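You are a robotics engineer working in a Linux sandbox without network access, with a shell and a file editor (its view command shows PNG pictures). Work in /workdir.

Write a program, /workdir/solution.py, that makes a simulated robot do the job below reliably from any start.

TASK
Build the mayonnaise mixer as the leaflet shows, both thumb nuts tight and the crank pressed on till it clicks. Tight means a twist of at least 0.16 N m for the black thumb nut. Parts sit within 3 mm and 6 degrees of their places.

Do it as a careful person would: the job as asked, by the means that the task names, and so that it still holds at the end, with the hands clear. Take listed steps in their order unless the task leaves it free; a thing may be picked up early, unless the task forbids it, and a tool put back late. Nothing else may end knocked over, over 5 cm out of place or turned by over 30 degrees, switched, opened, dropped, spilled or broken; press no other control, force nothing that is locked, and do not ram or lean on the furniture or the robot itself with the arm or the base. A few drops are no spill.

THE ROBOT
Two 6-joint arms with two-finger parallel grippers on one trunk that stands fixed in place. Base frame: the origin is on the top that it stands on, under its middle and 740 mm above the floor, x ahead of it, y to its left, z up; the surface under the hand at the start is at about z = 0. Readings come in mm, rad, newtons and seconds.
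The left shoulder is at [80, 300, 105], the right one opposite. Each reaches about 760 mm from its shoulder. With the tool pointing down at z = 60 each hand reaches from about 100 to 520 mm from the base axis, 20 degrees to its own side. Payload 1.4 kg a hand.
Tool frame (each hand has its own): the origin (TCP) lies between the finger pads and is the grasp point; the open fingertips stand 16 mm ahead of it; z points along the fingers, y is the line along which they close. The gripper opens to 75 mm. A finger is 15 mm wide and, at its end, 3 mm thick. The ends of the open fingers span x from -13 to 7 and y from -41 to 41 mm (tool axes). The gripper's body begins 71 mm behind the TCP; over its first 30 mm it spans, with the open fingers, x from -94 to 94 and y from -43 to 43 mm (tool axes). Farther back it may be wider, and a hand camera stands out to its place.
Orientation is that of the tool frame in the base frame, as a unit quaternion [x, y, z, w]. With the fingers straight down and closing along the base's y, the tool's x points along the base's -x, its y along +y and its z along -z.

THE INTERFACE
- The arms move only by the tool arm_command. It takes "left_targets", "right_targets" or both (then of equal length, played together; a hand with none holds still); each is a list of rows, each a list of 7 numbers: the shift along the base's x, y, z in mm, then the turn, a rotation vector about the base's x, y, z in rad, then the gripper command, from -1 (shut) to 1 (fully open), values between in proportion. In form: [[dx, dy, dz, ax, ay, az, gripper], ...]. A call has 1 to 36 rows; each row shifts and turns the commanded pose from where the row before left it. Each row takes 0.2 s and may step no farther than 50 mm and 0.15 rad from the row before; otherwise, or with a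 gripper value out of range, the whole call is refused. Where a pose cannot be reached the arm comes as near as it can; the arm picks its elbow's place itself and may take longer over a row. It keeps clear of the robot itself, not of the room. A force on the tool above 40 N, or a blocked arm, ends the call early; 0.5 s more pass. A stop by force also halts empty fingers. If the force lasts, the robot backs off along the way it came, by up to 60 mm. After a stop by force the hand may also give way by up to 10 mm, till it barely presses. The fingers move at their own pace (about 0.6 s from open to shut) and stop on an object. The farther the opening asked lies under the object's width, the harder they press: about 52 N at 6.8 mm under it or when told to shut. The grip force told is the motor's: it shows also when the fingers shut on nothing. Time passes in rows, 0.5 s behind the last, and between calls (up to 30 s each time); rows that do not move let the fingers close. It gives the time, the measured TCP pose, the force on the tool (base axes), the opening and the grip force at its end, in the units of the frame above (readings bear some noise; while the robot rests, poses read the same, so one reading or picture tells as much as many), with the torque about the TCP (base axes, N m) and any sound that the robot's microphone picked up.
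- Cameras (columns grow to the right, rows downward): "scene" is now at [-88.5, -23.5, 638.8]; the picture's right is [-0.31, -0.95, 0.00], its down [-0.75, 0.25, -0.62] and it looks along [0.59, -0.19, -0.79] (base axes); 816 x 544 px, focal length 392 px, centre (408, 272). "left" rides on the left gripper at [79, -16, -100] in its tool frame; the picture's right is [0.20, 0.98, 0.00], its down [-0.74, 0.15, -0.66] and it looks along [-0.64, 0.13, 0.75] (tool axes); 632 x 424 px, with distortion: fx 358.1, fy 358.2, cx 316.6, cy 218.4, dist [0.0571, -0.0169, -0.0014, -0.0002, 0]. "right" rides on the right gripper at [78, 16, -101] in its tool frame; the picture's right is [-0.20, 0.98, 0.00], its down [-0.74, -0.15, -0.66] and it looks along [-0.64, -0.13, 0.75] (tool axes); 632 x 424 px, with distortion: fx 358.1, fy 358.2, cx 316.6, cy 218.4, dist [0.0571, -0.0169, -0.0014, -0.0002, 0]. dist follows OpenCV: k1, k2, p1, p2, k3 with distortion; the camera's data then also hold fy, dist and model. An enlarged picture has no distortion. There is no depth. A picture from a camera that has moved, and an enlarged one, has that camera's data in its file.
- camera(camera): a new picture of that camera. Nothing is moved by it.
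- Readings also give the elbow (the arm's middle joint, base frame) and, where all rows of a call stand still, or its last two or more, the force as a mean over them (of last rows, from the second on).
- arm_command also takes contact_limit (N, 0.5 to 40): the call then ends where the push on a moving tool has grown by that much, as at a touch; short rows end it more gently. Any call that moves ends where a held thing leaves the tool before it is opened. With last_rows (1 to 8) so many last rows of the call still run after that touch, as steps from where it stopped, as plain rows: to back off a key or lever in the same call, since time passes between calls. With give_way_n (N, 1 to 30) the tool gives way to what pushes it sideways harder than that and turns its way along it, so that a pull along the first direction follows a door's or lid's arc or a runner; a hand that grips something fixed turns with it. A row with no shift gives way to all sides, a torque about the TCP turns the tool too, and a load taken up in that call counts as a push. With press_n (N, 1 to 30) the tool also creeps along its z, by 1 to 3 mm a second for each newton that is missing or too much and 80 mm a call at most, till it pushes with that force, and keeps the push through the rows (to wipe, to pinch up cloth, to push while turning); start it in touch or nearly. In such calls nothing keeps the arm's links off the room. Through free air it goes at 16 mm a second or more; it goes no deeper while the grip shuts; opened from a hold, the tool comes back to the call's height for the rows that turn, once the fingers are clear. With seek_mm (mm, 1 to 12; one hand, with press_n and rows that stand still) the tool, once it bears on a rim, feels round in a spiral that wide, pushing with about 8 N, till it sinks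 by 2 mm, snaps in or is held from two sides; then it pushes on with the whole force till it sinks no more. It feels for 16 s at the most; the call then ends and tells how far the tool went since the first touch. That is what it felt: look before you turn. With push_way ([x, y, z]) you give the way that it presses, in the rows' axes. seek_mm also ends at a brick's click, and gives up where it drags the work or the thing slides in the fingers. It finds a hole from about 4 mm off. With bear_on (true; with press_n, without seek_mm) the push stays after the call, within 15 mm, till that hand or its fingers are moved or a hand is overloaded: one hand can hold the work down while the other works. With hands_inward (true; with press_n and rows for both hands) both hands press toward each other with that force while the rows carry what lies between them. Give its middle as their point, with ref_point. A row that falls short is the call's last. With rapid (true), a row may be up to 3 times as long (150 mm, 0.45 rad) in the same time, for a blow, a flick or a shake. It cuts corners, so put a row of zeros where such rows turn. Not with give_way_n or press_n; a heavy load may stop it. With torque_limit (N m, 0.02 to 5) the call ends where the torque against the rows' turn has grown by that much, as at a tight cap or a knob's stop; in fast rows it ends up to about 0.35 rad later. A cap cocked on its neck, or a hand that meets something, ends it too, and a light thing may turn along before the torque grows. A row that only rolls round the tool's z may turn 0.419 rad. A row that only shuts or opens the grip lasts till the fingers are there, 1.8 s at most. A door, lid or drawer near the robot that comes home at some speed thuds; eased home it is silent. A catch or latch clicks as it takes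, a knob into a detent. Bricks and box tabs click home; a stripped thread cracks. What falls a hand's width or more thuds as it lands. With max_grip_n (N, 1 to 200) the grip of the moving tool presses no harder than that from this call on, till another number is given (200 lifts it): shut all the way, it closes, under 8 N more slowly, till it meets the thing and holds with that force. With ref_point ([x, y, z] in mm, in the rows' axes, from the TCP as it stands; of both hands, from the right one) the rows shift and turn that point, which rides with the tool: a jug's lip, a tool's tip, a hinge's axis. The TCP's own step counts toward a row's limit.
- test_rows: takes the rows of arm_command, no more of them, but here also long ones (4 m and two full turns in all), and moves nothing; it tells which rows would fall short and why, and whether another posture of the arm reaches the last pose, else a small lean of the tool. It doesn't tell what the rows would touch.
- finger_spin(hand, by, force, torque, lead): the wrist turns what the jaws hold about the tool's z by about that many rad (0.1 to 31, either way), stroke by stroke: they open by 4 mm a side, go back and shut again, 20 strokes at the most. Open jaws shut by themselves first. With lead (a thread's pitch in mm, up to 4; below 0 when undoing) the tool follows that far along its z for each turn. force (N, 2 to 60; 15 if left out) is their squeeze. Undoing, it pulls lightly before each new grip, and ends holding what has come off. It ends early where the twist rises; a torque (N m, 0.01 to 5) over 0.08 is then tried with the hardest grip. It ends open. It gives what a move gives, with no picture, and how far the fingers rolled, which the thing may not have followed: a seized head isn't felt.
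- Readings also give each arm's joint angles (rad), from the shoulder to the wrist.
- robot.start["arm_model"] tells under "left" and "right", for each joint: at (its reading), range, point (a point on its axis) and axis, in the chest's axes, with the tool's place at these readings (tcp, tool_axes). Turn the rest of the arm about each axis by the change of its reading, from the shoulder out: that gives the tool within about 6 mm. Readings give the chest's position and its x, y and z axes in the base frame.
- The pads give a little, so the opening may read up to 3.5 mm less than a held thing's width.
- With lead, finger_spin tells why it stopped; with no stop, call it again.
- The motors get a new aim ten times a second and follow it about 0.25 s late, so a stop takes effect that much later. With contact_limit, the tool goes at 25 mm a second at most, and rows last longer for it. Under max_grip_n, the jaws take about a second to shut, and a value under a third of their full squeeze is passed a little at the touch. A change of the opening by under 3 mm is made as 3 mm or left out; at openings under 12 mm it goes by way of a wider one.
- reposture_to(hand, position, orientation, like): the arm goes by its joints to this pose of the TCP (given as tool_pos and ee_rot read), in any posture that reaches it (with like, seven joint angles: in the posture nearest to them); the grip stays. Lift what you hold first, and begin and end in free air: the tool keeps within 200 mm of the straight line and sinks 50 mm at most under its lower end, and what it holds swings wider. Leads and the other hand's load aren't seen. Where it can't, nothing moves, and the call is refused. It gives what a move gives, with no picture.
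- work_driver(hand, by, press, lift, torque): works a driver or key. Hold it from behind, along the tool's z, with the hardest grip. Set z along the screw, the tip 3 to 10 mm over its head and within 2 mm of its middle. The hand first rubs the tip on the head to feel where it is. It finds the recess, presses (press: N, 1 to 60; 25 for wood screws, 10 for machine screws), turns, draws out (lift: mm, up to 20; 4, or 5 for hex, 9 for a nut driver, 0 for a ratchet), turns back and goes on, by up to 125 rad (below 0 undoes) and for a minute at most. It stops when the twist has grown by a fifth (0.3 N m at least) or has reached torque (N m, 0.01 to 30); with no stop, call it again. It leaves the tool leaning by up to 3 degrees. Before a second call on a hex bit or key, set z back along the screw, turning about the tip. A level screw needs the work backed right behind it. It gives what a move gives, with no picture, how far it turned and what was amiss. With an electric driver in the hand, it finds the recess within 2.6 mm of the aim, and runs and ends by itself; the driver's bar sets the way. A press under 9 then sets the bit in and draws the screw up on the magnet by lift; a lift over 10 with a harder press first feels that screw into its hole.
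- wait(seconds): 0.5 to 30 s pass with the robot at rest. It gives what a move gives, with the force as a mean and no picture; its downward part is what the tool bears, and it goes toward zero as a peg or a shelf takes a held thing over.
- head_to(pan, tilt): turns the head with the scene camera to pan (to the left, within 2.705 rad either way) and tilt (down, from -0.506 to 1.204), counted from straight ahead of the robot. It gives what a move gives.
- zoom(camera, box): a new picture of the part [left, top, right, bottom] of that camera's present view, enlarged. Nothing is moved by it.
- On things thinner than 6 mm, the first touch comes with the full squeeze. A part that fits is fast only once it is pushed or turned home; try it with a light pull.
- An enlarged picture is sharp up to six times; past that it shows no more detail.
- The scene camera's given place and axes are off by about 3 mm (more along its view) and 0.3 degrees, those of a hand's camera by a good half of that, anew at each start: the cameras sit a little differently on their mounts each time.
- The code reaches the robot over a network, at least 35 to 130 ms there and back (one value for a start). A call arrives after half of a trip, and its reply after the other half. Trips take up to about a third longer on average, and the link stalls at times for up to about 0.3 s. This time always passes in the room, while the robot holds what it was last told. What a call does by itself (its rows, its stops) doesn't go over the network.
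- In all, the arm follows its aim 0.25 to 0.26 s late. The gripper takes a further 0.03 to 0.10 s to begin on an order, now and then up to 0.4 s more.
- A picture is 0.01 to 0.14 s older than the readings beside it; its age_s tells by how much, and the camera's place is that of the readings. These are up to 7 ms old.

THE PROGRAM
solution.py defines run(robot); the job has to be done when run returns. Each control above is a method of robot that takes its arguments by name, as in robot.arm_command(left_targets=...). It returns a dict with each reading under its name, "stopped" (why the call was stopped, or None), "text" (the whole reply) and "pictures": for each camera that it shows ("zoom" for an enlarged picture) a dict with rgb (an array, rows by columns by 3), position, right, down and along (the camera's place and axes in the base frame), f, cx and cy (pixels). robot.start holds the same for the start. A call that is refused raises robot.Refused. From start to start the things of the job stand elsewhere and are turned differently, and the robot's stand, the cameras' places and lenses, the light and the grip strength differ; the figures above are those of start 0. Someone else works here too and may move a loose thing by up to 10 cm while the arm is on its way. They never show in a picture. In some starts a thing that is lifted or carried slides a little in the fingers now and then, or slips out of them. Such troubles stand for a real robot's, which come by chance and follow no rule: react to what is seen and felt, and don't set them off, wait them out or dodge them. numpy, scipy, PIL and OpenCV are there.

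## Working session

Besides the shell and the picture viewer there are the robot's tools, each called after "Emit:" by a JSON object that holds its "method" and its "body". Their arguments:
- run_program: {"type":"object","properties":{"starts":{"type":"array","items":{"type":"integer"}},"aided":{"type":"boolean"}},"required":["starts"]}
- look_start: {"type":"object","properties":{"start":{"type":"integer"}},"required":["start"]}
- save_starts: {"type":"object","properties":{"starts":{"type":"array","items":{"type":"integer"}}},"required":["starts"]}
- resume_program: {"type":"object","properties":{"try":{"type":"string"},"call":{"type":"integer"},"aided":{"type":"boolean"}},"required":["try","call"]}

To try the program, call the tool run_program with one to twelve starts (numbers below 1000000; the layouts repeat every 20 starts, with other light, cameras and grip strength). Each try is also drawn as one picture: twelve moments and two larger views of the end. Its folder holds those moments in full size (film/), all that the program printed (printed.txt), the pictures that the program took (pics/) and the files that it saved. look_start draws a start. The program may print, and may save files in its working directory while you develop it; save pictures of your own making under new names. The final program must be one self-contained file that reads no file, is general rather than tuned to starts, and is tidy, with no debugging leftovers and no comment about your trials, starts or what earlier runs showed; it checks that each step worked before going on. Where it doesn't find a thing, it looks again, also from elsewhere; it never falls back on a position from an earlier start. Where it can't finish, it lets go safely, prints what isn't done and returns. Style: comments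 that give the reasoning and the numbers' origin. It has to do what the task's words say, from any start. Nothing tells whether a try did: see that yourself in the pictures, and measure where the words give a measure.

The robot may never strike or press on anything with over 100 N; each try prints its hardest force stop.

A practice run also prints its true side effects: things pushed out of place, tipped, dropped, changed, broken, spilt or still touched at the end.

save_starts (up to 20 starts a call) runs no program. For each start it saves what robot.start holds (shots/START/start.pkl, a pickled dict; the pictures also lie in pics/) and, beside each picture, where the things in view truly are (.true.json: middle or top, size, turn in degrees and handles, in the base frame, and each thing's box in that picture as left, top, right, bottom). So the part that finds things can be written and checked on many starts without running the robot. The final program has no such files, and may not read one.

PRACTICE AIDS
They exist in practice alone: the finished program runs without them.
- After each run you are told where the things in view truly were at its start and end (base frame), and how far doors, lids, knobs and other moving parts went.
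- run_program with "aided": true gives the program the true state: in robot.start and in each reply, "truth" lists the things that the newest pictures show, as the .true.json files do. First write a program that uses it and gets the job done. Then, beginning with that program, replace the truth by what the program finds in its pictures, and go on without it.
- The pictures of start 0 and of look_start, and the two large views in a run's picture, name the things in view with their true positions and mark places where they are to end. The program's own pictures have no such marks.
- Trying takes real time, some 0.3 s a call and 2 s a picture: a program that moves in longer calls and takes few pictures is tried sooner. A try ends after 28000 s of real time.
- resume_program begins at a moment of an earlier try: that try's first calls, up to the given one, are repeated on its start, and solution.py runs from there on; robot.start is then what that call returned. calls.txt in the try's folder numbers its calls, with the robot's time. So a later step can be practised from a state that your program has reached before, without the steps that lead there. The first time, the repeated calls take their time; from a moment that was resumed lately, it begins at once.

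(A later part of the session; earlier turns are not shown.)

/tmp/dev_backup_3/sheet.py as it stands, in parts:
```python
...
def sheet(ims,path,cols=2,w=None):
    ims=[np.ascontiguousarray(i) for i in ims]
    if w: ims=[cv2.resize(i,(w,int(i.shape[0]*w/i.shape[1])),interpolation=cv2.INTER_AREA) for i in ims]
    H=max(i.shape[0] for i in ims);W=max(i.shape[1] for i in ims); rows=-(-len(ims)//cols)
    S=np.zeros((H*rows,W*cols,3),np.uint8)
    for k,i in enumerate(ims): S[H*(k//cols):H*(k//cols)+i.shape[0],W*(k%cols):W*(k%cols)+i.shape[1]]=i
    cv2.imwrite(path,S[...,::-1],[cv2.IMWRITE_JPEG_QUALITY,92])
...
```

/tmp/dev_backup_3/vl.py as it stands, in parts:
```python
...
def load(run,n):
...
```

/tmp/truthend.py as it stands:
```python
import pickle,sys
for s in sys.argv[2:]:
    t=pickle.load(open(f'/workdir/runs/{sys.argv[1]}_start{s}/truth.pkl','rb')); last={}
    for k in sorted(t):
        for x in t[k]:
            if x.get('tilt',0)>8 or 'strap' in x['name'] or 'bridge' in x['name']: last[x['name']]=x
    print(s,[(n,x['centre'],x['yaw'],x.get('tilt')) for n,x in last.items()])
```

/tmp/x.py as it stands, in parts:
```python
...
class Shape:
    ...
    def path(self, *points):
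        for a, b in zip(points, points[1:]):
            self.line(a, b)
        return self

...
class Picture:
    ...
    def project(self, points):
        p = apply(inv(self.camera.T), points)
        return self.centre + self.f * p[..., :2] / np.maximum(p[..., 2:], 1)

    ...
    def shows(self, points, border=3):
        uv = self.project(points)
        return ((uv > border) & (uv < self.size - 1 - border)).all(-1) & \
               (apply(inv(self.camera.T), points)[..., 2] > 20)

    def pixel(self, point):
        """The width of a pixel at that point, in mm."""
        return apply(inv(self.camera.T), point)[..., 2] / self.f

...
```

```bash
cd /workdir; for s in 312 314; do echo "=== $s"; sed -n '/DROP bridge/,$p' runs/034_start$s/log.txt | grep -vE "^\s+(bring|trim|call|watcher|tries)" | cut -c1-170 | head -70; done
```

```text
=== 312
DROP bridge: row 14 from [ 490. -298.  491.]
   SHORT [ 0.231 -0.418  0.924  0.504 -0.16  -0.106] ["right joints allow a turn about the tool's z of: [1.222, -2.793]"]
bridge: the right arm was stopped: dropped
== bridge  call 131  t 235  real 308
      aim_here [ 0.002  0.     0.004 -0.002  0.     0.   ] None
   right thumb nut 0.66 [ 359. -404.   20.] 0 True
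   right thumb nut 0.65 [ 486. -472.   20.] 0 True
    look 21 sure 0.85 hand [ 0.8 -2.   0.6] offset [-0.3  0.4 -0.8  3.6 -0.2 -2.2] {'stand': 0.89}
      pair scene camera right camera [1.13 0.89] 0.97 [ 537. -234.   23.] 169 deep 3.5
      pair scene camera right camera [1.13 0.89] 0.97 [ 537. -234.   23.] 169 deep 3.5
      pair scene camera right camera [1.13 0.89] 0.97 [ 537. -234.   23.] 169 deep 3.5
      pair scene camera right camera [1.13 0.89] 0.97 [ 537. -234.   23.] 169 deep 3.5
      pair scene camera right camera [1.13 0.89] 0.97 [ 537. -234.   23.] 169 deep 3.5
      pair scene camera right camera [1.13 0.89] 0.97 [ 537. -234.   23.] 169 deep 3.5
      pair scene camera right camera [1.13 0.89] 0.97 [ 537. -234.   23.] 169 deep 3.5
   hunt bridge 3 0.91 [ 537. -234.   23.] 169
bridge: the bridge can't be taken as it lies
== bridge  call 163  t 331  real 527
      aim_here [-0.002  0.     0.     0.002  0.     0.   ] None
   right thumb nut 0.67 [ 359. -404.   20.] 0 True
bridge: the bridge can't be taken as it lies
== bridge  call 181  t 354  real 555
      aim_here [ 0.002  0.002 -0.001  0.002  0.001  0.   ] None
   right thumb nut 0.67 [ 359. -404.   20.] 0 True
   right thumb nut 0.62 [271.  45.  20.] 0 True
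   right thumb nut 0.57 [274. -34.  20.] 0 True
bridge: the bridge can't be taken as it lies
FAILED: the bridge can't be built in
      aim_here [0.    0.    0.    0.002 0.    0.   ] None
      aim_here [ 0.    -0.002  0.002 -0.002  0.     0.   ] None
=== 314
DROP bridge: row 17 from [ 299. -255.  223.]
bridge: the right arm was stopped: dropped
== bridge  call 122  t 203  real 274
      aim_here [-0.002  0.     0.    -0.002 -0.001 -0.002] None
    look 19 sure 0.98 hand [0.7 1.  0.2] offset [-0.5 -0.   0.2  1.9 -0.7 -1.6] {'stand': 0.65}
    look 21 sure 1.01 hand [0.6 1.3 1.3] offset [-0.1  0.1 -0.2  2.3 -0.  -1.3] {'stand': -1.0}
    look 23 sure 0.91 hand [-1.4 -0.4 -1.3] offset [-0.1 -0.3  0.5  2.  -0.1 -1.4] {'stand': 0.74}
      pair scene camera right camera [0.77 0.68] 0.71 [ 361. -253.  126.] 174 deep 0.2
      pair right camera scene camera [0.68 0.77] 0.71 [ 361. -253.  126.] 174 deep 0.2
   hunt bridge 5 0.71 [ 361. -253.  126.] 174
bridge: the bridge can't be taken as it lies
== bridge  call 162  t 378  real 792
      aim_here [-0.002  0.002  0.002 -0.002  0.     0.   ] None
bridge: the bridge can't be taken as it lies
== bridge  call 180  t 405  real 823
      aim_here [ 0.    -0.002  0.002  0.     0.003 -0.002] None
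bridge: the bridge can't be taken as it lies
FAILED: the bridge can't be built in
      aim_here [0.002 0.    0.001 0.002 0.002 0.   ] None
      aim_here [ 0.    -0.002  0.001 -0.002  0.     0.   ] None
```

```bash
cd /workdir; ls runs/034_start314/looks | sed -n '15,40p' | tr '\n' ' '; python /tmp/truthend.py 034 312 313 314 315; cd dev; python vl.py 034_start314 17,18,20,22,24 3 620
```

```text
015_bridge.pkl 016_bridge.pkl 017_stock.pkl 018_search_left.pkl 019_.pkl 020_search.pkl 021_.pkl 022_search.pkl 023_.pkl 024_search.pkl 025_stock.pkl 026_stock.pkl 312 [('mixer bridge', [540.0, -235.0, 23.0], -106.0, 169), ('gear strap', [425.0, -245.0, 23.0], -90.0, 0), ('black thumb nut', [216.0, -404.0, 13.0], 99.0, 59), ('mixer crank', [424.0, -391.0, 23.0], -161.0, 89)]
313 [('mixer bridge', [294.0, -255.0, 154.0], -90.0, 0), ('gear strap', [391.0, -258.0, 19.0], -85.0, 19), ('mixer crank', [445.0, -13.0, 33.0], -58.0, 17), ('oil funnel', [446.0, -443.0, 46.0], 32.0, 72), ('drip pin', [424.0, -393.0, 33.0], 4.0, 84), ('black thumb nut', [472.0, -389.0, 24.0], -50.0, 44)]
314 [('mixer bridge', [337.0, -250.0, 148.0], -95.0, 6), ('gear strap', [425.0, -245.0, 23.0], -90.0, 0), ('black thumb nut', [258.0, -604.0, 12.0], -120.0, 56), ('mixer crank', [444.0, -408.0, 23.0], -113.0, 89), ('mixer jar', [378.0, -203.0, 103.0], 41.0, 10)]
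315 [('mixer bridge', [294.0, -255.0, 154.0], -90.0, 0), ('small gear', [258.0, -358.0, 298.0], -118.0, 47), ('gear strap', [305.0, -255.0, 171.0], -90.0, 180), ('black thumb nut', [306.0, -160.0, 182.0], -56.0, 180), ('mixer crank', [447.0, -17.0, 36.0], 60.0, 89), ('oil funnel', [462.0, -76.0, 44.0], 178.0, 72), ('drip pin', [428.0, -373.0, 34.0], -142.0, 86)]
```

View /tmp/s.jpg

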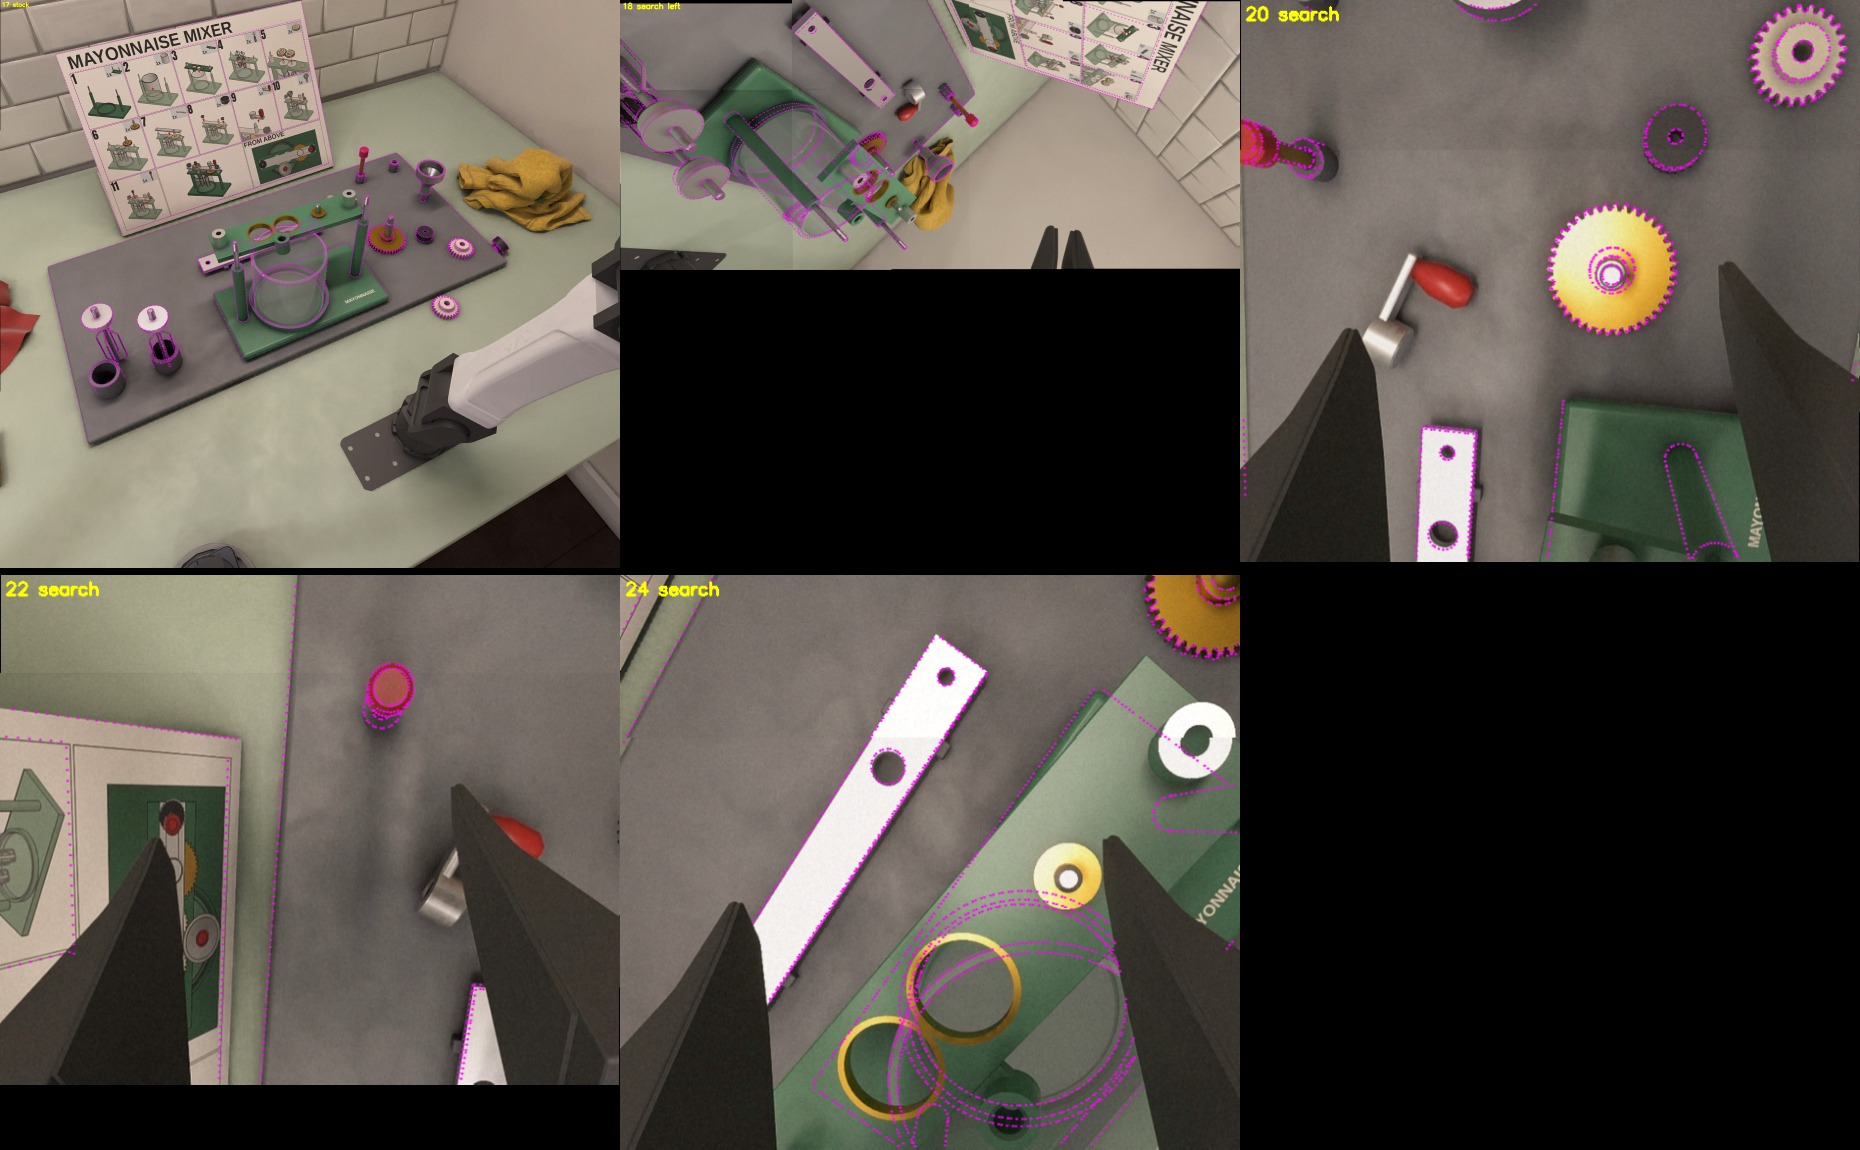

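```bash
cd /workdir; for s in 313; do echo "=== $s"; sed -n '/DROP strap/,/FAILED/p' runs/034_start$s/log.txt | grep -vE "^\s+(bring|trim|call|watcher|tries|aim_here)" | uniq | cut -c1-170 | head -70; done; for s in 313 315; do grep -E "^(DROP|OK|FAILED|==|[a-z ]+: |   hunt)" runs/034_start$s/log.txt | sed -n '/DROP/,$p' | cut -c1-120; done
```

```text
=== 313
DROP strap: row 7 from [ 376. -248.  238.]
   SHORT [-0.044 -0.291  0.276  0.034 -0.029 -0.052] ["right joints allow a turn about the tool's z of: [0.524, -3.665]"]
strap: the right arm was stopped: dropped
== strap  call 383  t 620  real 925
   strap 0.85 [672. -91.   3.] 1 False
    look 58 sure 0.95 hand [-3.4 -0.5  3. ] offset [-0.5 -2.2  3.  -4.8 -0.1  1.2] {'stand': 0.94}
    look 60 sure 1.17 hand [ 5.2 -2.2  0.5] offset [-0.2  0.3 -0.4 -2.5 -0.2  0.9] {'stand': 1.18}
    look 62 sure 1.04 hand [-1.9  0.4  4.1] offset [ 0.2 -0.4  0.3 -3.1  0.9  1.8] {'stand': 0.78}
    look 64 sure 1.16 hand [-0.3  1.7  0. ] offset [ 0.5  0.3 -0.2 -2.5  1.3  2.1] {'stand': 1.13}
    look 66 sure 1.04 hand [-0.3  1.4  1.6] offset [ 0.3 -1.   1.  -3.6  0.1  1.5] {'stand': -1.0}
    look 68 sure 1.10 hand [ 5.1 -2.8 -2.7] offset [-0.1 -0.  -0.5 -2.5  1.1  1.4] {'stand': -1.0}
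    look 70 sure 1.14 hand [-3.8  0.7 -3.3] offset [ 1.1  0.   0.3 -2.8  1.5  2.5] {'stand': 1.2}
    look 72 sure 1.13 hand [-1.5 -1.9  4.5] offset [-0.7  0.2 -0.1 -2.2 -0.3  0.3] {'stand': 1.11}
    look 74 sure 1.14 hand [-0.8  1.7  1.1] offset [-0.1 -0.2 -0.1 -2.7  1.   1. ] {'stand': -1.0}
    look 76 sure 1.10 hand [ 3.4  3.1 -3.7] offset [ 0.1 -0.1 -0.2 -3.  -0.5  1.3] {'stand': -1.0}
    look 78 sure 0.90 hand [-0.   0.1  4.6] offset [ 0.3 -0.2 -0.8 -2.1 -0.   1. ] {'stand': -1.0}
   hunt strap 13 0 [ 583. -190.    3.] 0
strap: the strap isn't to be found
== strap  call 461  t 935  real 1348
   strap 0.85 [672. -91.   3.] 1 False
    look 82 sure 1.00 hand [-0.  -2.6 -1.7] offset [ 0.2 -0.1 -0.1 -2.7  0.9  2.1] {'stand': 1.02}
    look 84 sure 1.09 hand [0.2 0.6 2.1] offset [-0.1  0.2 -0.7 -2.2 -0.   1. ] {'stand': 1.11}
    look 86 sure 1.02 hand [-1.2  0.5  2.1] offset [ 0.2 -0.2  0.1 -3.   0.8  1.8] {'stand': 0.73}
    look 88 sure 1.17 hand [-0.3  0.9 -0.5] offset [ 0.4  0.3 -0.2 -2.5  1.2  2.1] {'stand': 1.12}
    look 90 sure 1.02 hand [-0.   1.8  2.4] offset [ 0.4 -0.8  0.8 -3.4  0.2  1.5] {'stand': -1.0}
    look 92 sure 1.09 hand [ 5.4 -2.9 -1.4] offset [-0.   0.1 -1.  -2.2  1.2  1.5] {'stand': -1.0}
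    look 94 sure 1.15 hand [-3.7 -0.2 -5.2] offset [ 1.   0.   0.2 -2.7  1.5  2.6] {'stand': 1.21}
    look 96 sure 1.12 hand [-1.1 -0.7  4.1] offset [-0.7  0.2 -0.  -2.2 -0.4  0.3] {'stand': 1.11}
    look 98 sure 1.16 hand [-0.2  2.4  0.7] offset [ 0.  -0.4  0.2 -3.1  1.1  1.6] {'stand': -1.0}
    look 100 sure 1.11 hand [ 3.3  2.8 -3.3] offset [ 0.1 -0.  -0.3 -2.8 -0.4  1.4] {'stand': -1.0}
    look 102 sure 0.89 hand [-0.2  0.1  3.3] offset [ 0.3 -0.4 -0.5 -2.5  0.   0.8] {'stand': -1.0}
   hunt strap 13 0.15 [ 602. -100.   95.] 27
strap: the strap isn't to be found
== strap  call 538  t 1286  real 1802
   strap 0.85 [672. -91.   3.] 1 False
    look 106 sure 1.01 hand [-0.4 -2.4 -1.5] offset [ 0.2 -0.2 -0.  -2.8  0.7  2. ] {'stand': 1.01}
    look 108 sure 1.11 hand [-0.2  0.1  1.3] offset [-0.2  0.2 -0.4 -2.3 -0.1  0.9] {'stand': 1.13}
    look 110 sure 1.01 hand [-1.4  1.1  3.6] offset [ 0.3 -0.2 -0.  -2.8  0.8  1.9] {'stand': 0.77}
    look 112 sure 1.15 hand [-0.1  0.3 -0.1] offset [ 0.5  0.2 -0.2 -2.4  1.3  2.1] {'stand': 1.11}
    look 114 sure 1.02 hand [-0.3  1.2  1.7] offset [ 0.3 -1.1  1.2 -3.7  0.1  1.5] {'stand': -1.0}
    look 116 sure 1.10 hand [ 4.7 -1.9 -3.2] offset [-0.   0.  -0.6 -2.5  1.1  1.4] {'stand': -1.0}
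    look 118 sure 1.21 hand [-3.7  0.2 -3.2] offset [ 1.1 -0.   0.3 -2.8  1.6  2.5] {'stand': 1.2}
    look 120 sure 1.13 hand [-1.2 -1.7  4.9] offset [-0.6  0.2 -0.1 -2.2 -0.3  0.4] {'stand': 1.09}
    look 122 sure 1.16 hand [-0.2  2.3  0.9] offset [ 0.1 -0.3  0.  -2.9  1.2  1.5] {'stand': -1.0}
    look 124 sure 1.08 hand [ 2.8  3.2 -2.8] offset [ 0.1 -0.3 -0.1 -3.  -0.5  1.4] {'stand': -1.0}
    look 126 sure 0.84 hand [-0.1 -0.   3.2] offset [ 0.3 -0.3 -0.7 -2.2  0.   0.9] {'stand': -1.0}
   hunt strap 13 0.1 [ 600. -101.   97.] 27
strap: the strap isn't to be found
FAILED: the strap can't be built in
DROP strap: row 7 from [ 376. -248.  238.]
strap: the right arm was stopped: dropped
== strap  call 383  t 620  real 925
   hunt strap 13 0 [ 583. -190.    3.] 0
strap: the strap isn't to be found
== strap  call 461  t 935  real 1348
   hunt strap 13 0.15 [ 602. -100.   95.] 27
strap: the strap isn't to be found
== strap  call 538  t 1286  real 1802
   hunt strap 13 0.1 [ 600. -101.   97.] 27
strap: the strap isn't to be found
FAILED: the strap can't be built in
== crank  call 618  t 1642  real 2268
== crank again  call 645  t 1693  real 2323
DROP crank: row 16 from [ 377. -206.  247.]
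crank: the right arm was stopped: dropped
== crank  call 658  t 1715  real 2344
   hunt crank 3 0.82 [ 382. -192.   39.] 21
== crank again  call 715  t 1871  real 2550
== crank carried  call 730  t 1896  real 2577
OK crank: 
== funnel  call 751  t 1922  real 2620
DROP funnel: row 8 from [ 428. -363.  249.]
funnel: the right arm was stopped: dropped
== funnel  call 764  t 1944  real 2643
   hunt funnel 3 1.05 [ 442. -438.   28.] 69
== funnel carried  call 812  t 2047  real 2769
OK funnel: 
== drip pin  call 830  t 2068  real 2801
DROP drip pin: row 13 from [ 440. -350.  249.]
drip pin: the right arm was stopped: dropped
== drip pin  call 845  t 2096  real 2828
   hunt drip pin 3 0.8 [ 420. -389.   20.] 87
== drip pin carried  call 894  t 2182  real 2928
OK drip pin: 
DROP strap: row 11 from [ 324. -257.  236.]
strap: the right arm was stopped: dropped
== strap  call 421  t 628  real 855
   hunt strap 3 0.76 [ 397. -256.   20.] 20
== strap again  call 476  t 767  real 1085
== strap carried  call 493  t 799  real 1118
OK strap: 
== left thumb nut  call 530  t 840  real 1179
DROP left thumb nut: row 19 from [ 336. -196.  240.]
left thumb nut: the right arm was stopped: dropped
== left thumb nut  call 546  t 869  real 1207
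   hunt left thumb nut 10 0.76 [ 422. -251.   22.] 28
left thumb nut: something is in the hand's way
== left thumb nut  call 614  t 1063  real 1453
== left thumb nut carried  call 652  t 1128  real 1527
left thumb nut: the left thumb nut isn't where it was
== left thumb nut  call 709  t 1212  real 1678
   hunt left thumb nut 17 0.68 [ 305. -161.  178.] 1
left thumb nut: the left thumb nut isn't to be found
FAILED: the left thumb nut can't be built in
== right thumb nut  call 805  t 1531  real 2082
DROP right thumb nut: row 6 from [ 331. -506.  157.]
right thumb nut: the right arm was stopped: dropped
== right thumb nut  call 821  t 1557  real 2163
   hunt right thumb nut 5 0.74 [ 341. -519.   22.] 172
right thumb nut: the right thumb nut can't be taken as it lies
== right thumb nut  call 861  t 1665  real 2299
right thumb nut: the right thumb nut can't be taken as it lies
== right thumb nut  call 878  t 1679  real 2315
right thumb nut: the right thumb nut can't be taken as it lies
FAILED: the right thumb nut can't be built in
== crank  call 898  t 1692  real 2332
== crank again  call 926  t 1743  real 2422
DROP crank: row 21 from [ 326. -303.  277.]
crank: the right arm was stopped: dropped
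== crank  call 942  t 1774  real 2450
   hunt crank 2 0.86 [ 445. -321.   22.] 90
== crank again  call 992  t 1882  real 2605
== crank carried  call 1010  t 1912  real 2634
crank: the right arm fell short
== crank  call 1029  t 1934  real 2671
OK crank: 
== funnel  call 1073  t 1988  real 2744
DROP funnel: row 14 from [ 328. -256.  264.]
funnel: the right arm was stopped: dropped
== funnel  call 1087  t 2014  real 2767
   hunt funnel 6 0.78 [ 393. -297.   36.] 59
== funnel again  call 1158  t 2197  real 2991
== funnel carried  call 1178  t 2236  real 3031
OK funnel: 
== drip pin  call 1195  t 2256  real 3058
DROP drip pin: row 9 from [ 396. -313.  268.]
drip pin: the right arm was stopped: dropped
== drip pin  call 1211  t 2283  real 3080
   hunt drip pin 3 0.91 [ 429. -374.   20.] 87
== drip pin carried  call 1263  t 2367  real 3173
OK drip pin: 
```

```bash
cd /workdir; sed -n '/DROP left thumb/,/== crank/p' runs/034_start315/log.txt | grep -vE "^\s+(bring|trim|call|watcher|tries|aim_here|lower)" | uniq | cut -c1-150 | grep -vE "look [0-9]+ sure .*\{'stand'" | head -120; sed -n '/DROP strap/,/OK strap/p' runs/034_start315/log.txt | grep -E "pair|strap [01]" | uniq
```

```text
DROP left thumb nut: row 19 from [ 336. -196.  240.]
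   SHORT [ 0.171  0.115  0.009  0.106 -0.018 -0.025] ["right joints allow a turn about the tool's z of: [2.094, -2.094]"]
left thumb nut: the right arm was stopped: dropped
== left thumb nut  call 546  t 869  real 1207
   left thumb nut 0.74 [ 498. -557.   20.] 0 True
      pair left camera right camera [0.56 0.75] 0.62 [ 425. -251.   13.] 5 deep 6.0
      pair left camera right camera [0.56 0.61] 0.58 [ 426. -253.   17.] 175 deep 4.4
      pair left camera right camera [0.57 0.61] 0.58 [ 426. -258.   10.] 55 deep 6.0
      pair left camera right camera [0.56 0.58] 0.57 [ 425. -255.   10.] 17 deep 5.8
      pair left camera right camera [0.56 0.61] 0.58 [ 425. -256.   10.] 22 deep 5.4
      pair left camera right camera [0.52 0.62] 0.55 [ 426. -255.   10.] 42 deep 5.9
      pair right camera left camera [0.8  0.58] 0.65 [ 424. -251.   14.] 10 deep 5.8
      pair right camera left camera [0.75 0.54] 0.61 [ 425. -251.   13.] 5 deep 6.0
      pair right camera left camera [0.77 0.62] 0.67 [ 424. -251.   14.] 9 deep 5.7
      pair right camera left camera [0.65 0.6 ] 0.61 [ 425. -250.   18.] 175 deep 3.3
      pair right camera left camera [0.58 0.58] 0.58 [ 426. -255.   14.] 24 deep 5.9
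      pair right camera left camera [0.73 0.66] 0.68 [ 426. -250.   19.] 169 deep 3.6
      pair right camera left camera [0.66 0.61] 0.62 [ 425. -250.   19.] 168 deep 3.7
      pair left camera right camera [0.54 0.51] 0.52 [ 426. -255.   11.] 5 deep 5.2
      pair left camera right camera [0.57 0.63] 0.59 [ 426. -253.   16.] 174 deep 5.0
      pair left camera right camera [0.59 0.59] 0.59 [ 426. -257.   10.] 54 deep 5.6
      pair left camera right camera [0.51 0.7 ] 0.58 [ 425. -254.   11.] 39 deep 5.4
      pair right camera left camera [0.75 0.45] 0.55 [ 423. -251.   15.] 12 deep 6.0
      pair right camera left camera [0.75 0.58] 0.64 [ 424. -251.   13.] 5 deep 5.9
      pair right camera left camera [0.61 0.6 ] 0.6 [ 425. -250.   19.] 169 deep 3.7
      pair right camera left camera [0.65 0.6 ] 0.61 [ 426. -250.   18.] 175 deep 3.3
      pair right camera left camera [0.77 0.44] 0.55 [ 423. -251.   14.] 12 deep 5.9
      pair right camera left camera [0.62 0.56] 0.58 [ 425. -256.   10.] 46 deep 5.9
      pair right camera left camera [0.76 0.57] 0.63 [ 425. -251.   13.] 5 deep 6.0
      pair right camera left camera [0.74 0.5 ] 0.58 [ 426. -251.   16.] 29 deep 6.0
      pair right camera left camera [0.65 0.59] 0.61 [ 426. -250.   18.] 175 deep 3.3
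      pair scene camera right camera [0.53 0.65] 0.57 [ 499. -557.   20.] 18 deep 1.8
      pair left camera right camera [0.58 0.91] 0.69 [ 425. -250.   14.] 8 deep 5.8
      pair left camera right camera [0.67 0.61] 0.63 [ 425. -250.   17.] 177 deep 4.0
      pair left camera right camera [0.54 0.77] 0.62 [ 425. -251.   12.] 33 deep 5.9
      pair left camera right camera [0.62 0.53] 0.56 [ 425. -245.   22.] 127 deep 5.8
      pair left camera right camera [0.55 0.8 ] 0.63 [ 425. -251.   12.] 32 deep 5.7
      pair left camera right camera [0.6  0.67] 0.63 [ 426. -251.   12.] 35 deep 5.8
      pair right camera right camera [0.71 0.79] 0.73 [ 425. -249.   12.] 8 deep 5.3
      pair right camera right camera [0.72 0.82] 0.75 [ 425. -251.   13.] 5 deep 5.8
      pair right camera right camera [0.73 0.82] 0.76 [ 425. -250.   13.] 4 deep 5.4
      pair right camera right camera [0.71 0.51] 0.58 [ 425. -249.   12.] 163 deep 5.7
      pair right camera right camera [0.75 0.49] 0.58 [ 426. -250.   16.] 33 deep 5.8
      pair right camera right camera [0.73 0.49] 0.57 [ 425. -249.   15.] 163 deep 5.6
      pair right camera right camera [0.7  0.61] 0.64 [ 426. -250.   15.] 34 deep 5.8
      pair right camera right camera [0.7  0.53] 0.59 [ 425. -249.   14.] 165 deep 5.3
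      pair right camera right camera [0.74 0.8 ] 0.76 [ 425. -250.   14.] 2 deep 6.0
      pair right camera right camera [0.76 0.79] 0.77 [ 425. -251.   14.] 3 deep 6.0
      pair right camera right camera [0.72 0.52] 0.59 [ 426. -248.   11.] 156 deep 5.5
      pair right camera right camera [0.73 0.57] 0.62 [ 426. -247.   11.] 149 deep 4.6
      pair right camera right camera [0.76 0.82] 0.78 [ 425. -250.   14.] 3 deep 6.0
      pair right camera right camera [0.68 0.7 ] 0.69 [ 425. -252.   17.] 37 deep 5.5
      pair right camera right camera [0.73 0.81] 0.75 [ 425. -251.   14.] 3 deep 5.9
      pair right camera right camera [0.52 0.54] 0.53 [ 425. -254.   13.] 161 deep 5.1
      pair right camera right camera [0.64 0.65] 0.64 [ 425. -250.   15.] 34 deep 5.8
      pair right camera right camera [0.71 0.49] 0.56 [ 424. -250.   15.] 34 deep 6.0
      pair right camera right camera [0.73 0.47] 0.56 [ 426. -249.   11.] 162 deep 5.7
      pair right camera left camera [0.82 0.43] 0.56 [ 424. -250.   15.] 30 deep 5.5
      pair right camera right camera [0.84 0.72] 0.76 [ 422. -251.   22.] 28 deep 0.4
      pair right camera right camera [0.79 0.69] 0.72 [ 423. -251.   17.] 26 deep 5.2
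      pair right camera left camera [0.92 0.57] 0.69 [ 426. -250.   15.] 11 deep 5.9
      pair right camera right camera [0.84 0.73] 0.77 [ 425. -250.   13.] 4 deep 5.5
      pair right camera right camera [0.8  0.74] 0.76 [ 425. -251.   14.] 3 deep 6.0
      pair right camera left camera [0.63 0.62] 0.63 [ 425. -251.   18.] 172 deep 3.8
      pair right camera right camera [0.73 0.61] 0.65 [ 425. -250.   19.] 169 deep 3.2
      pair right camera right camera [0.76 0.6 ] 0.65 [ 425. -251.   21.] 169 deep 1.3
      pair right camera left camera [0.82 0.73] 0.76 [ 424. -249.   12.] 4 deep 4.6
      pair right camera right camera [0.84 0.72] 0.76 [ 425. -250.   13.] 5 deep 5.3
      pair right camera right camera [0.83 0.73] 0.76 [ 425. -250.   14.] 3 deep 5.9
      pair right camera left camera [0.67 0.56] 0.6 [ 425. -249.   17.] 164 deep 6.0
      pair right camera right camera [0.72 0.61] 0.64 [ 425. -250.   19.] 169 deep 3.0
      pair right camera right camera [0.69 0.65] 0.66 [ 425. -251.   21.] 167 deep 2.1
      pair right camera left camera [0.9 0.4] 0.56 [ 425. -251.   16.] 9 deep 4.7
      pair right camera right camera [0.99 0.37] 0.58 [ 422. -252.   28.] 1 deep -8.0
      pair right camera right camera [0.87 0.39] 0.55 [ 422. -253.   30.] 9 deep -9.5
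      pair right camera right camera [0.57 0.66] 0.6 [ 426. -251.   14.] 33 deep 5.9
      pair right camera right camera [0.63 0.67] 0.64 [ 426. -250.   15.] 34 deep 6.0
      pair right camera left camera [0.74 0.56] 0.62 [ 425. -250.   19.] 168 deep 3.7
      pair right camera right camera [0.72 0.64] 0.67 [ 425. -250.   19.] 169 deep 3.4
      pair right camera right camera [0.57 0.68] 0.61 [ 426. -247.   11.] 149 deep 5.0
      pair right camera left camera [0.72 0.61] 0.65 [ 425. -250.   19.] 169 deep 3.8
      pair right camera right camera [0.72 0.62] 0.65 [ 425. -250.   19.] 169 deep 3.7
      pair right camera right camera [0.76 0.64] 0.68 [ 425. -251.   21.] 169 deep 1.3
      pair right camera right camera [0.69 0.48] 0.55 [ 423. -249.   16.] 34 deep 5.9
      pair right camera right camera [0.7 0.5] 0.57 [ 423. -249.   17.] 37 deep 5.7
      pair right camera left camera [0.93 0.61] 0.72 [ 425. -249.   14.] 13 deep 5.9
      pair right camera right camera [0.81 0.69] 0.73 [ 425. -249.   12.] 7 deep 5.3
      pair right camera right camera [0.8  0.73] 0.75 [ 425. -251.   14.] 4 deep 6.0
   hunt left thumb nut 10 0.76 [ 422. -251.   22.] 28
   grasp [ 3.  3. 21.] [-0.17  0.13 -0.98] q [ 0.13  0.68  1.29  1.32  1.42 -0.57]
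    look 97 sure 0.99 hand [3.1 0.3 1.4] offset [ 0.   0.1 -1.1  2.3 -0.2  1.2] {'left thumb nut': 0.79, 'stand': 1.16}
      part [ 0.9 -1.7  0.2] [-2.2 -6.1  1.1] at [ 422.4 -252.5   22. ]
    look 98 sure 0.85 hand [-2.2  1.2 -0.1] offset [ 0.2 -0.  -0.8  2.4 -0.   2.1] {'left thumb nut': 0.86, 'stand': 0.79}
      part [ 0.6  3.  -0.3] [-0.5 -9.8  1.3] at [ 421.7 -249.3   22.1]
left thumb nut: something is in the hand's way
== left thumb nut  call 614  t 1063  real 1453
   grasp [ 1.  3. 21.] [-0.1   0.07 -0.99] q [ 0.21  0.54  1.48  1.21  1.48 -1.04]
    look 100 sure 0.99 hand [ 0.4 -3.8 -1.2] offset [-0.5 -0.3 -0.1  1.8 -0.3  1.4] {'left thumb nut': 0.98, 'stand': 0.92}
      part [ 3.1 -4.4 -1.4] [ 0.6 -5.4  0.7] at [ 424.1 -253.8   20.8]
    look 101 sure 1.03 hand [-0.2 -0.   0.3] offset [-0.4 -0.4 -0.1  1.9 -0.2  1.2] {'left thumb nut': 0.93, 'stand': 1.05}
      part [-0.3 -0.1 -0.5] [-1.4 -1.1  0.1] at [ 423.6 -253.7   20.2]
   opening 25.5 26.6 57.9
    look 102 sure 1.05 hand [ 0.8  1.  -1.8] offset [-0.3 -0.1 -0.1  1.5 -0.3  1.4] {'left thumb nut': 0.83, 'stand': 1.02}
      part [ 0.4  0.7 -2. ] [ 0.8 -1.   0. ] at [ 422.7 -252.4   36.9]
    look 103 sure 1.02 hand [-0.4  0.   0.4] offset [-0.3  0.1 -0.4  1.9 -0.3  1.2] {'left thumb nut': 0.77, 'stand': 0.89}
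      part [ 1.2  0.7 -1.2] [ 0.7 -5.1  0.2] at [ 304.9 -162.2  210.4]
== left thumb nut carried  call 652  t 1128  real 1527
    look 104 sure 0.99 hand [-0.8  0.7  0.5] offset [ 0.1  0.1 -0.5  2.1 -0.   1.3] {'left thumb nut': 0.8, 'stand': 0.88}
      part [ 0.1  0.8 -0.3] [ 0.  -1.   0.2] at [ 304.  -160.4  197.5]
    lined up? [-0.2 -1.2  1.6] [-0.3  1.4  0. ]
      wriggle 12 10.6
      stuck 10.2
    look 105 sure 1.00 hand [-0.5 -0.3  0.8] offset [-0.  -0.  -0.6  2.2 -0.2  1.3] {'left thumb nut': 0.92, 'stand': 0.9}
      part [0.3 0.3 0.3] [ 3.4 -2.4  0.3] at [ 305.5 -161.8  201. ]
    look 106 sure 1.02 hand [ 0.7 -0.8 -0.2] offset [-0.3  0.  -0.6  2.2 -0.4  1.3] {'left thumb nut': 0.95, 'stand': 0.89}
      part [ 0.8 -0.6 -0.3] [ 0.4  0.  -0.3] at [ 306.3 -162.1  199.4]
    lined up? [-3.   0.  -0.4] [-3.   4.8  0.1]
    look 107 sure 1.02 hand [ 0.4 -0.9  0.1] offset [-0.3 -0.  -0.5  2.2 -0.1  1.2] {'left thumb nut': 0.94, 'stand': 0.88}
      part [ 0.5 -1.   0. ] [-0.1 -0.3  0.1] at [ 306.6 -161.8  200.3]
    lined up? [-3.3 -0.3 -1.3] [-3.2  5.   0.1]
      pair right camera left camera [0.88 0.7 ] 0.76 [ 397. -256.   20.] 20 deep 0.6
      pair right camera left camera [0.68 0.52] 0.57 [ 397. -255.   18.] 19 deep 5.8
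      pair right camera left camera [0.88 0.7 ] 0.76 [ 397. -256.   20.] 20 deep 0.6
```

```bash
cd /workdir/dev; python vl.py 034_start313 56,57,59,61,63,65 3 620
```

```text
(no output)
```

View /tmp/s.jpg

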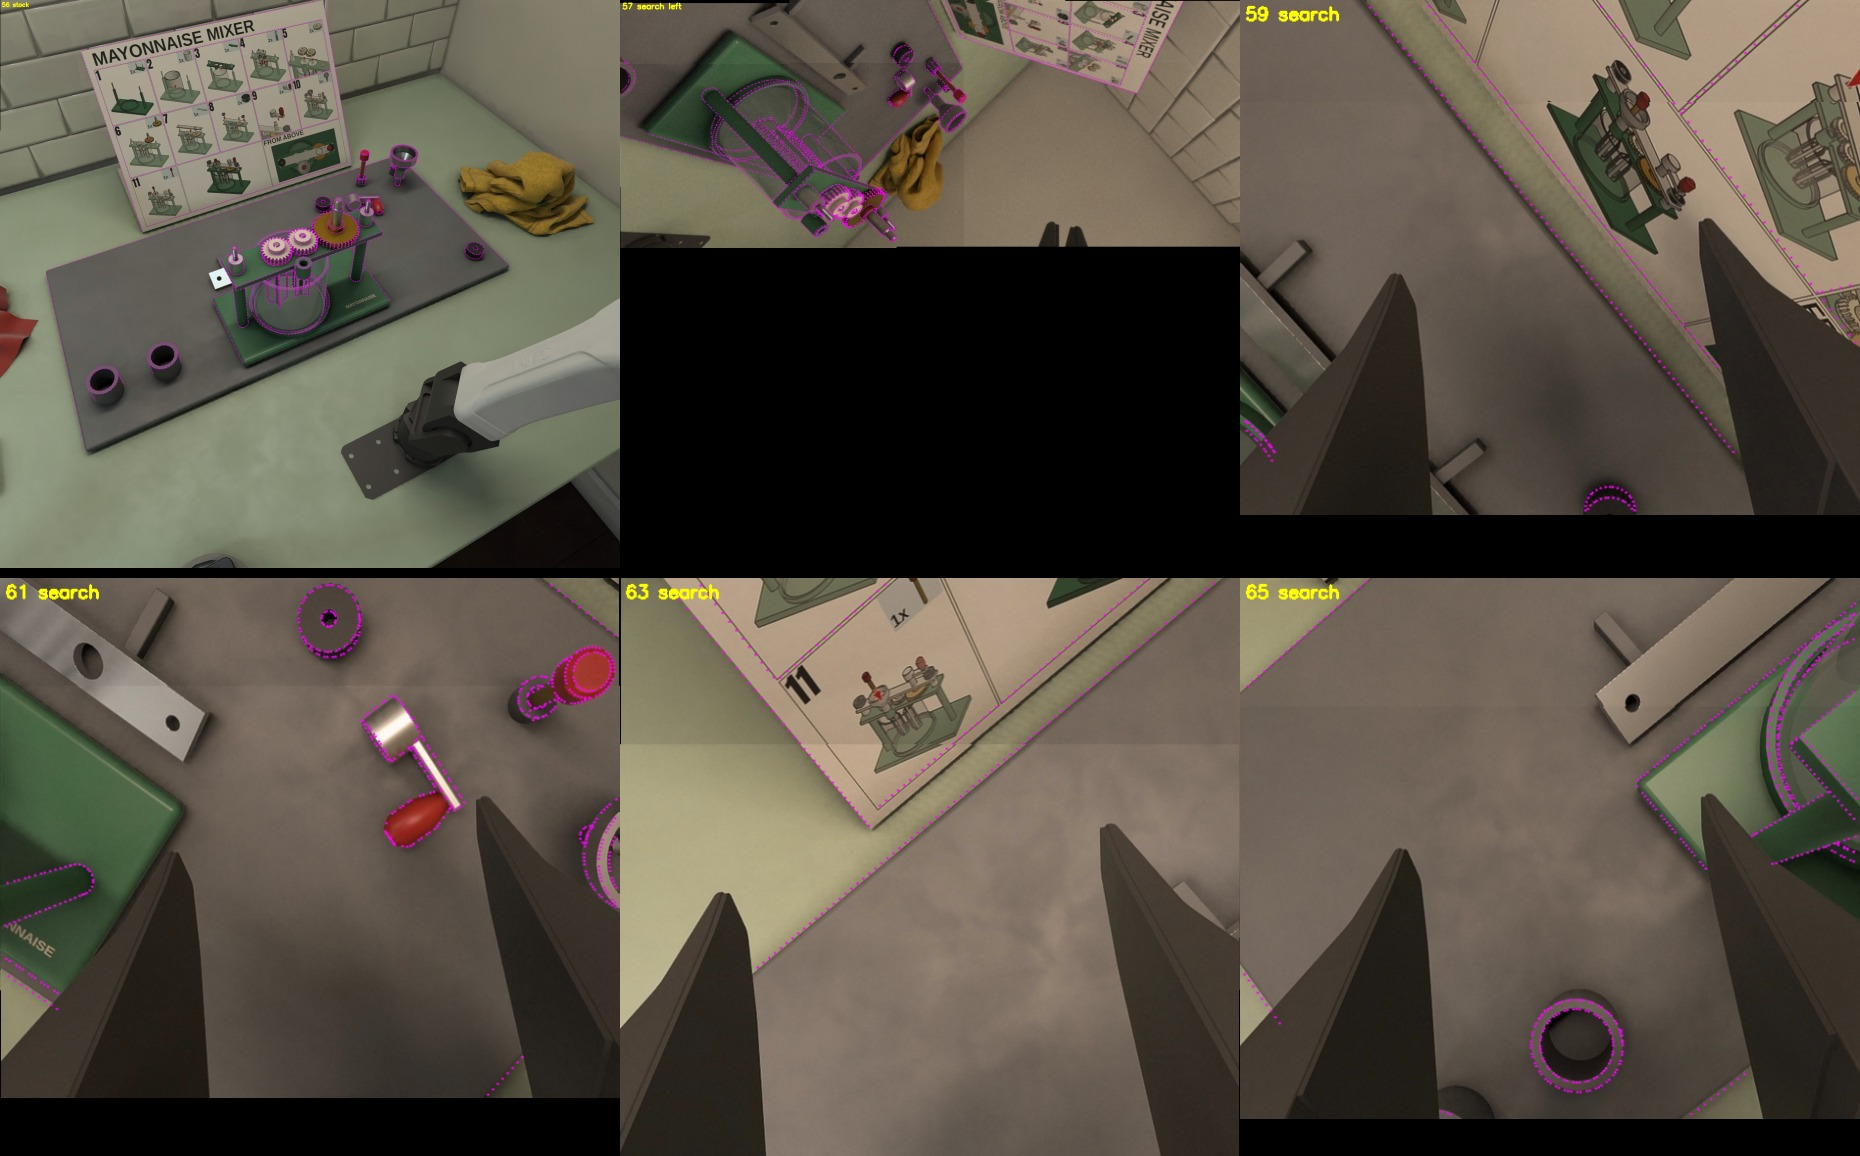

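```bash
cd /workdir/dev; cat vl.py; cat > /tmp/crop.py <<'E'
"""crop.py RUN n,n x,y,z half [all]"""
import sys; sys.path.insert(0,'/workdir/dev')
from vl import *
c=np.array(eval(sys.argv[3]),float); ims=[]
for n in eval(sys.argv[2]+','):
    d,allb,bodies,arms,pics=load(sys.argv[1],n)
    for p in pics:
        if not p.shows(c): continue
        u,v=p.project(c).astype(int); h=int(float(sys.argv[4])/p.pixel(c))
        im=np.pad(p.rgb,((h,h),(h,h),(0,0)))[v:v+2*h,u:u+2*h]
        im=(255*(im/255.)**.6).astype(np.uint8)
        ims.append(cv2.putText(cv2.resize(im,(300,300),interpolation=cv2.INTER_CUBIC),f'{n} {p.camera.name[:5]} {p.pixel(c):.2f}',(5,20),0,.6,(255,255,0),2))
sheet(ims,'/tmp/s.jpg',6,None)
E
ls ../runs/034_start315/looks | sed -n '76,135p' | tr '\n' ' '; python /tmp/crop.py 034_start315 78,79,81,83,85,87,89,91,93,95,97,98,100,101 424,-253,20 35
```

```text
"""view looks: vl.py RUN n1,n2,.. [width]  -> /tmp/s.jpg"""
import sys,glob; sys.path.insert(0,'/workdir/dev')
from dbg import *
from p9_job import *
class R: pass
def load(run,n):
    f=glob.glob(f'/workdir/runs/{run if "_" in str(run) else "%03d_*"%int(run)}/looks/{int(n):03d}_*.pkl')[0]; d=pickle.load(open(f,'rb'))
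    r=R(); r.start=pickle.load(open('/workdir/shots/0/start.pkl','rb')); b=Job(r)
    allb={x.name:x for x in [b.stand,b.foot,b.board,b.rack,b.leaflet,b.rests,b.room]+b.parts}
    bodies=[]
    for k,T in d['bodies'].items(): allb[k].parent=None
    for k,T in d['bodies'].items(): allb[k].T=T; bodies.append(allb[k])
    arms=[Body('arm',Shape().beads(bl),T,grow=1) for T,bl in d['arm']]
    pics=[Picture(dict(rgb=cv2.imdecode(p['jpg'],1),f=p['f'],cx=p['centre'][0]+.5,cy=p['centre'][1]+.5),Body(p['cam'],T=p['T'])) for p in d['pictures']]
    return d,allb,bodies,arms,pics
if __name__=='__main__':
    ims=[]; raw='raw' in sys.argv
    for n in sys.argv[2].split(','):
        n,_,which=n.partition(':')
        d,allb,bodies,arms,pics=load(sys.argv[1],n)
        for i,p in enumerate(pics):
            if not which or str(i) in which: ims.append(cv2.putText(p.rgb.copy() if raw else overlay(p,bodies,bodies+arms,spacing=5),f'{n} {d["tag"]}',(5,20),0,.6,(255,255,0),2))
    sheet(ims,'/tmp/s.jpg',int(sys.argv[3]) if len(sys.argv)>3 else 2,int(sys.argv[4]) if len(sys.argv)>4 and sys.argv[4].isdigit() else None)
076_left_thumb_nut.pkl 077_left_thumb_nut.pkl 078_left_thumb_nut.pkl 079_stock.pkl 080_search_left.pkl 081_.pkl 082_search.pkl 083_.pkl 084_search.pkl 085_.pkl 086_search.pkl 087_.pkl 088_search.pkl 089_.pkl 090_search.pkl 091_.pkl 092_search.pkl 093_.pkl 094_search.pkl 095_.pkl 096_search.pkl 097_left_thumb_nut.pkl 098_left_thumb_nut.pkl 099_stock.pkl 100_left_thumb_nut.pkl 101_left_thumb_nut.pkl 102_left_thumb_nut.pkl 103_left_thumb_nut.pkl 104_left_thumb_nut.pkl 105_left_thumb_nut.pkl 106_left_thumb_nut.pkl 107_left_thumb_nut.pkl 108_left_thumb_nut.pkl 109_left_thumb_nut.pkl 110_stock.pkl 111_search_left.pkl 112_.pkl 113_search.pkl 114_.pkl 115_search.pkl 116_.pkl 117_search.pkl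 118_.pkl 119_search.pkl 120_.pkl 121_search.pkl 122_.pkl 123_search.pkl 124_.pkl 125_search.pkl 126_.pkl 127_search.pkl 128_.pkl 129_search.pkl 130_.pkl 131_search.pkl 132_.pkl 133_search.pkl 134_.pkl 135_search.pkl 
```

```bash
cd /workdir/dev; python /tmp/crop.py 034_start315 80,82,84,86,88,90,92,94,96,97,98,100,101 424,-253,20 35; cp /tmp/s.jpg /tmp/s1.jpg; ls ../runs/034_start315/looks | grep -nE "right_thumb|stock" | tail -12 | tr '\n' ' '; sed -n '/DROP right thumb/,/FAILED/p' ../runs/034_start315/log.txt | grep -E "pair|nut [01]|look" | uniq | cut -c1-110 | head -30
```

```text
99:099_stock.pkl 110:110_stock.pkl 142:142_right_thumb_nut.pkl 143:143_right_thumb_nut.pkl 144:144_right_thumb_nut.pkl 145:145_stock.pkl 153:153_stock.pkl 154:154_stock.pkl 164:164_stock.pkl 177:177_stock.pkl 186:186_stock.pkl 211:211_stock.pkl    left thumb nut 0.97 [ 338. -514.   20.] 1 True
      pair scene camera left camera [1.02 0.5 ] 0.67 [ 301. -160.  182.] 2 deep 2.9
    look 147 sure 1.04 hand [-0.8  0.2  0.2] offset [-0.5 -0.3 -0.   1.9 -0.8  1.3] {'stand': 0.95}
      pair right camera left camera [0.74 0.39] 0.51 [ 342. -517.   23.] 176 deep 2.4
    look 149 sure 1.00 hand [ 1.2  1.9 -0.9] offset [-0.1 -0.7  0.7  1.3 -0.8  1.2] {'stand': 0.84}
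      pair scene camera right camera [0.52 0.53] 0.53 [ 498. -557.   23.] 54 deep 3.6
      pair right camera right camera [0.56 0.58] 0.57 [ 341. -518.   21.] 166 deep 4.7
      pair right camera right camera [0.64 0.56] 0.59 [ 342. -519.   14.] 36 deep 5.7
      pair right camera right camera [0.61 0.47] 0.52 [ 340. -517.   16.] 33 deep 5.8
      pair right camera right camera [0.72 0.5 ] 0.57 [ 341. -517.   17.] 31 deep 5.3
      pair right camera right camera [0.7  0.67] 0.68 [ 342. -517.   16.] 32 deep 6.0
      pair right camera right camera [0.69 0.74] 0.71 [ 342. -516.   22.] 31 deep 5.2
      pair right camera right camera [0.72 0.73] 0.72 [ 342. -516.   22.] 31 deep 4.8
      pair right camera right camera [0.62 0.57] 0.59 [ 341. -519.   17.] 13 deep 4.2
      pair right camera right camera [0.64 0.46] 0.52 [ 501. -553.   13.] 29 deep 5.3
    look 151 sure 1.02 hand [-3.1 -2.2  0.4] offset [-1.  -0.4  0.5  1.8 -1.4  0.4] {'stand': 1.03}
      pair right camera right camera [0.48 0.54] 0.5 [ 340. -518.   13.] 21 deep 5.9
      pair right camera right camera [0.75 0.66] 0.69 [ 341. -515.   24.] 28 deep 5.4
      pair right camera right camera [0.65 0.52] 0.56 [ 341. -518.   22.] 26 deep 4.7
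      pair right camera right camera [0.53 0.65] 0.57 [ 341. -518.   15.] 2 deep 5.7
      pair right camera right camera [0.66 0.51] 0.56 [ 341. -521.   21.] 37 deep 4.4
      pair right camera right camera [0.89 0.75] 0.8 [ 341. -519.   22.] 172 deep 3.3
      pair right camera right camera [0.53 0.5 ] 0.51 [ 340. -518.   13.] 15 deep 5.9
      pair right camera right camera [0.7  0.76] 0.72 [ 340. -520.   19.] 27 deep 4.3
      pair right camera right camera [0.54 0.52] 0.52 [ 341. -518.   13.] 15 deep 5.8
      pair right camera right camera [0.62 0.59] 0.6 [ 342. -518.   15.] 36 deep 5.9
      pair right camera right camera [0.47 0.56] 0.5 [ 341. -517.   14.] 32 deep 5.9
      pair right camera right camera [0.62 0.48] 0.52 [ 342. -519.   13.] 36 deep 5.9
      pair right camera right camera [0.78 0.85] 0.8 [ 342. -517.   16.] 37 deep 5.8
```

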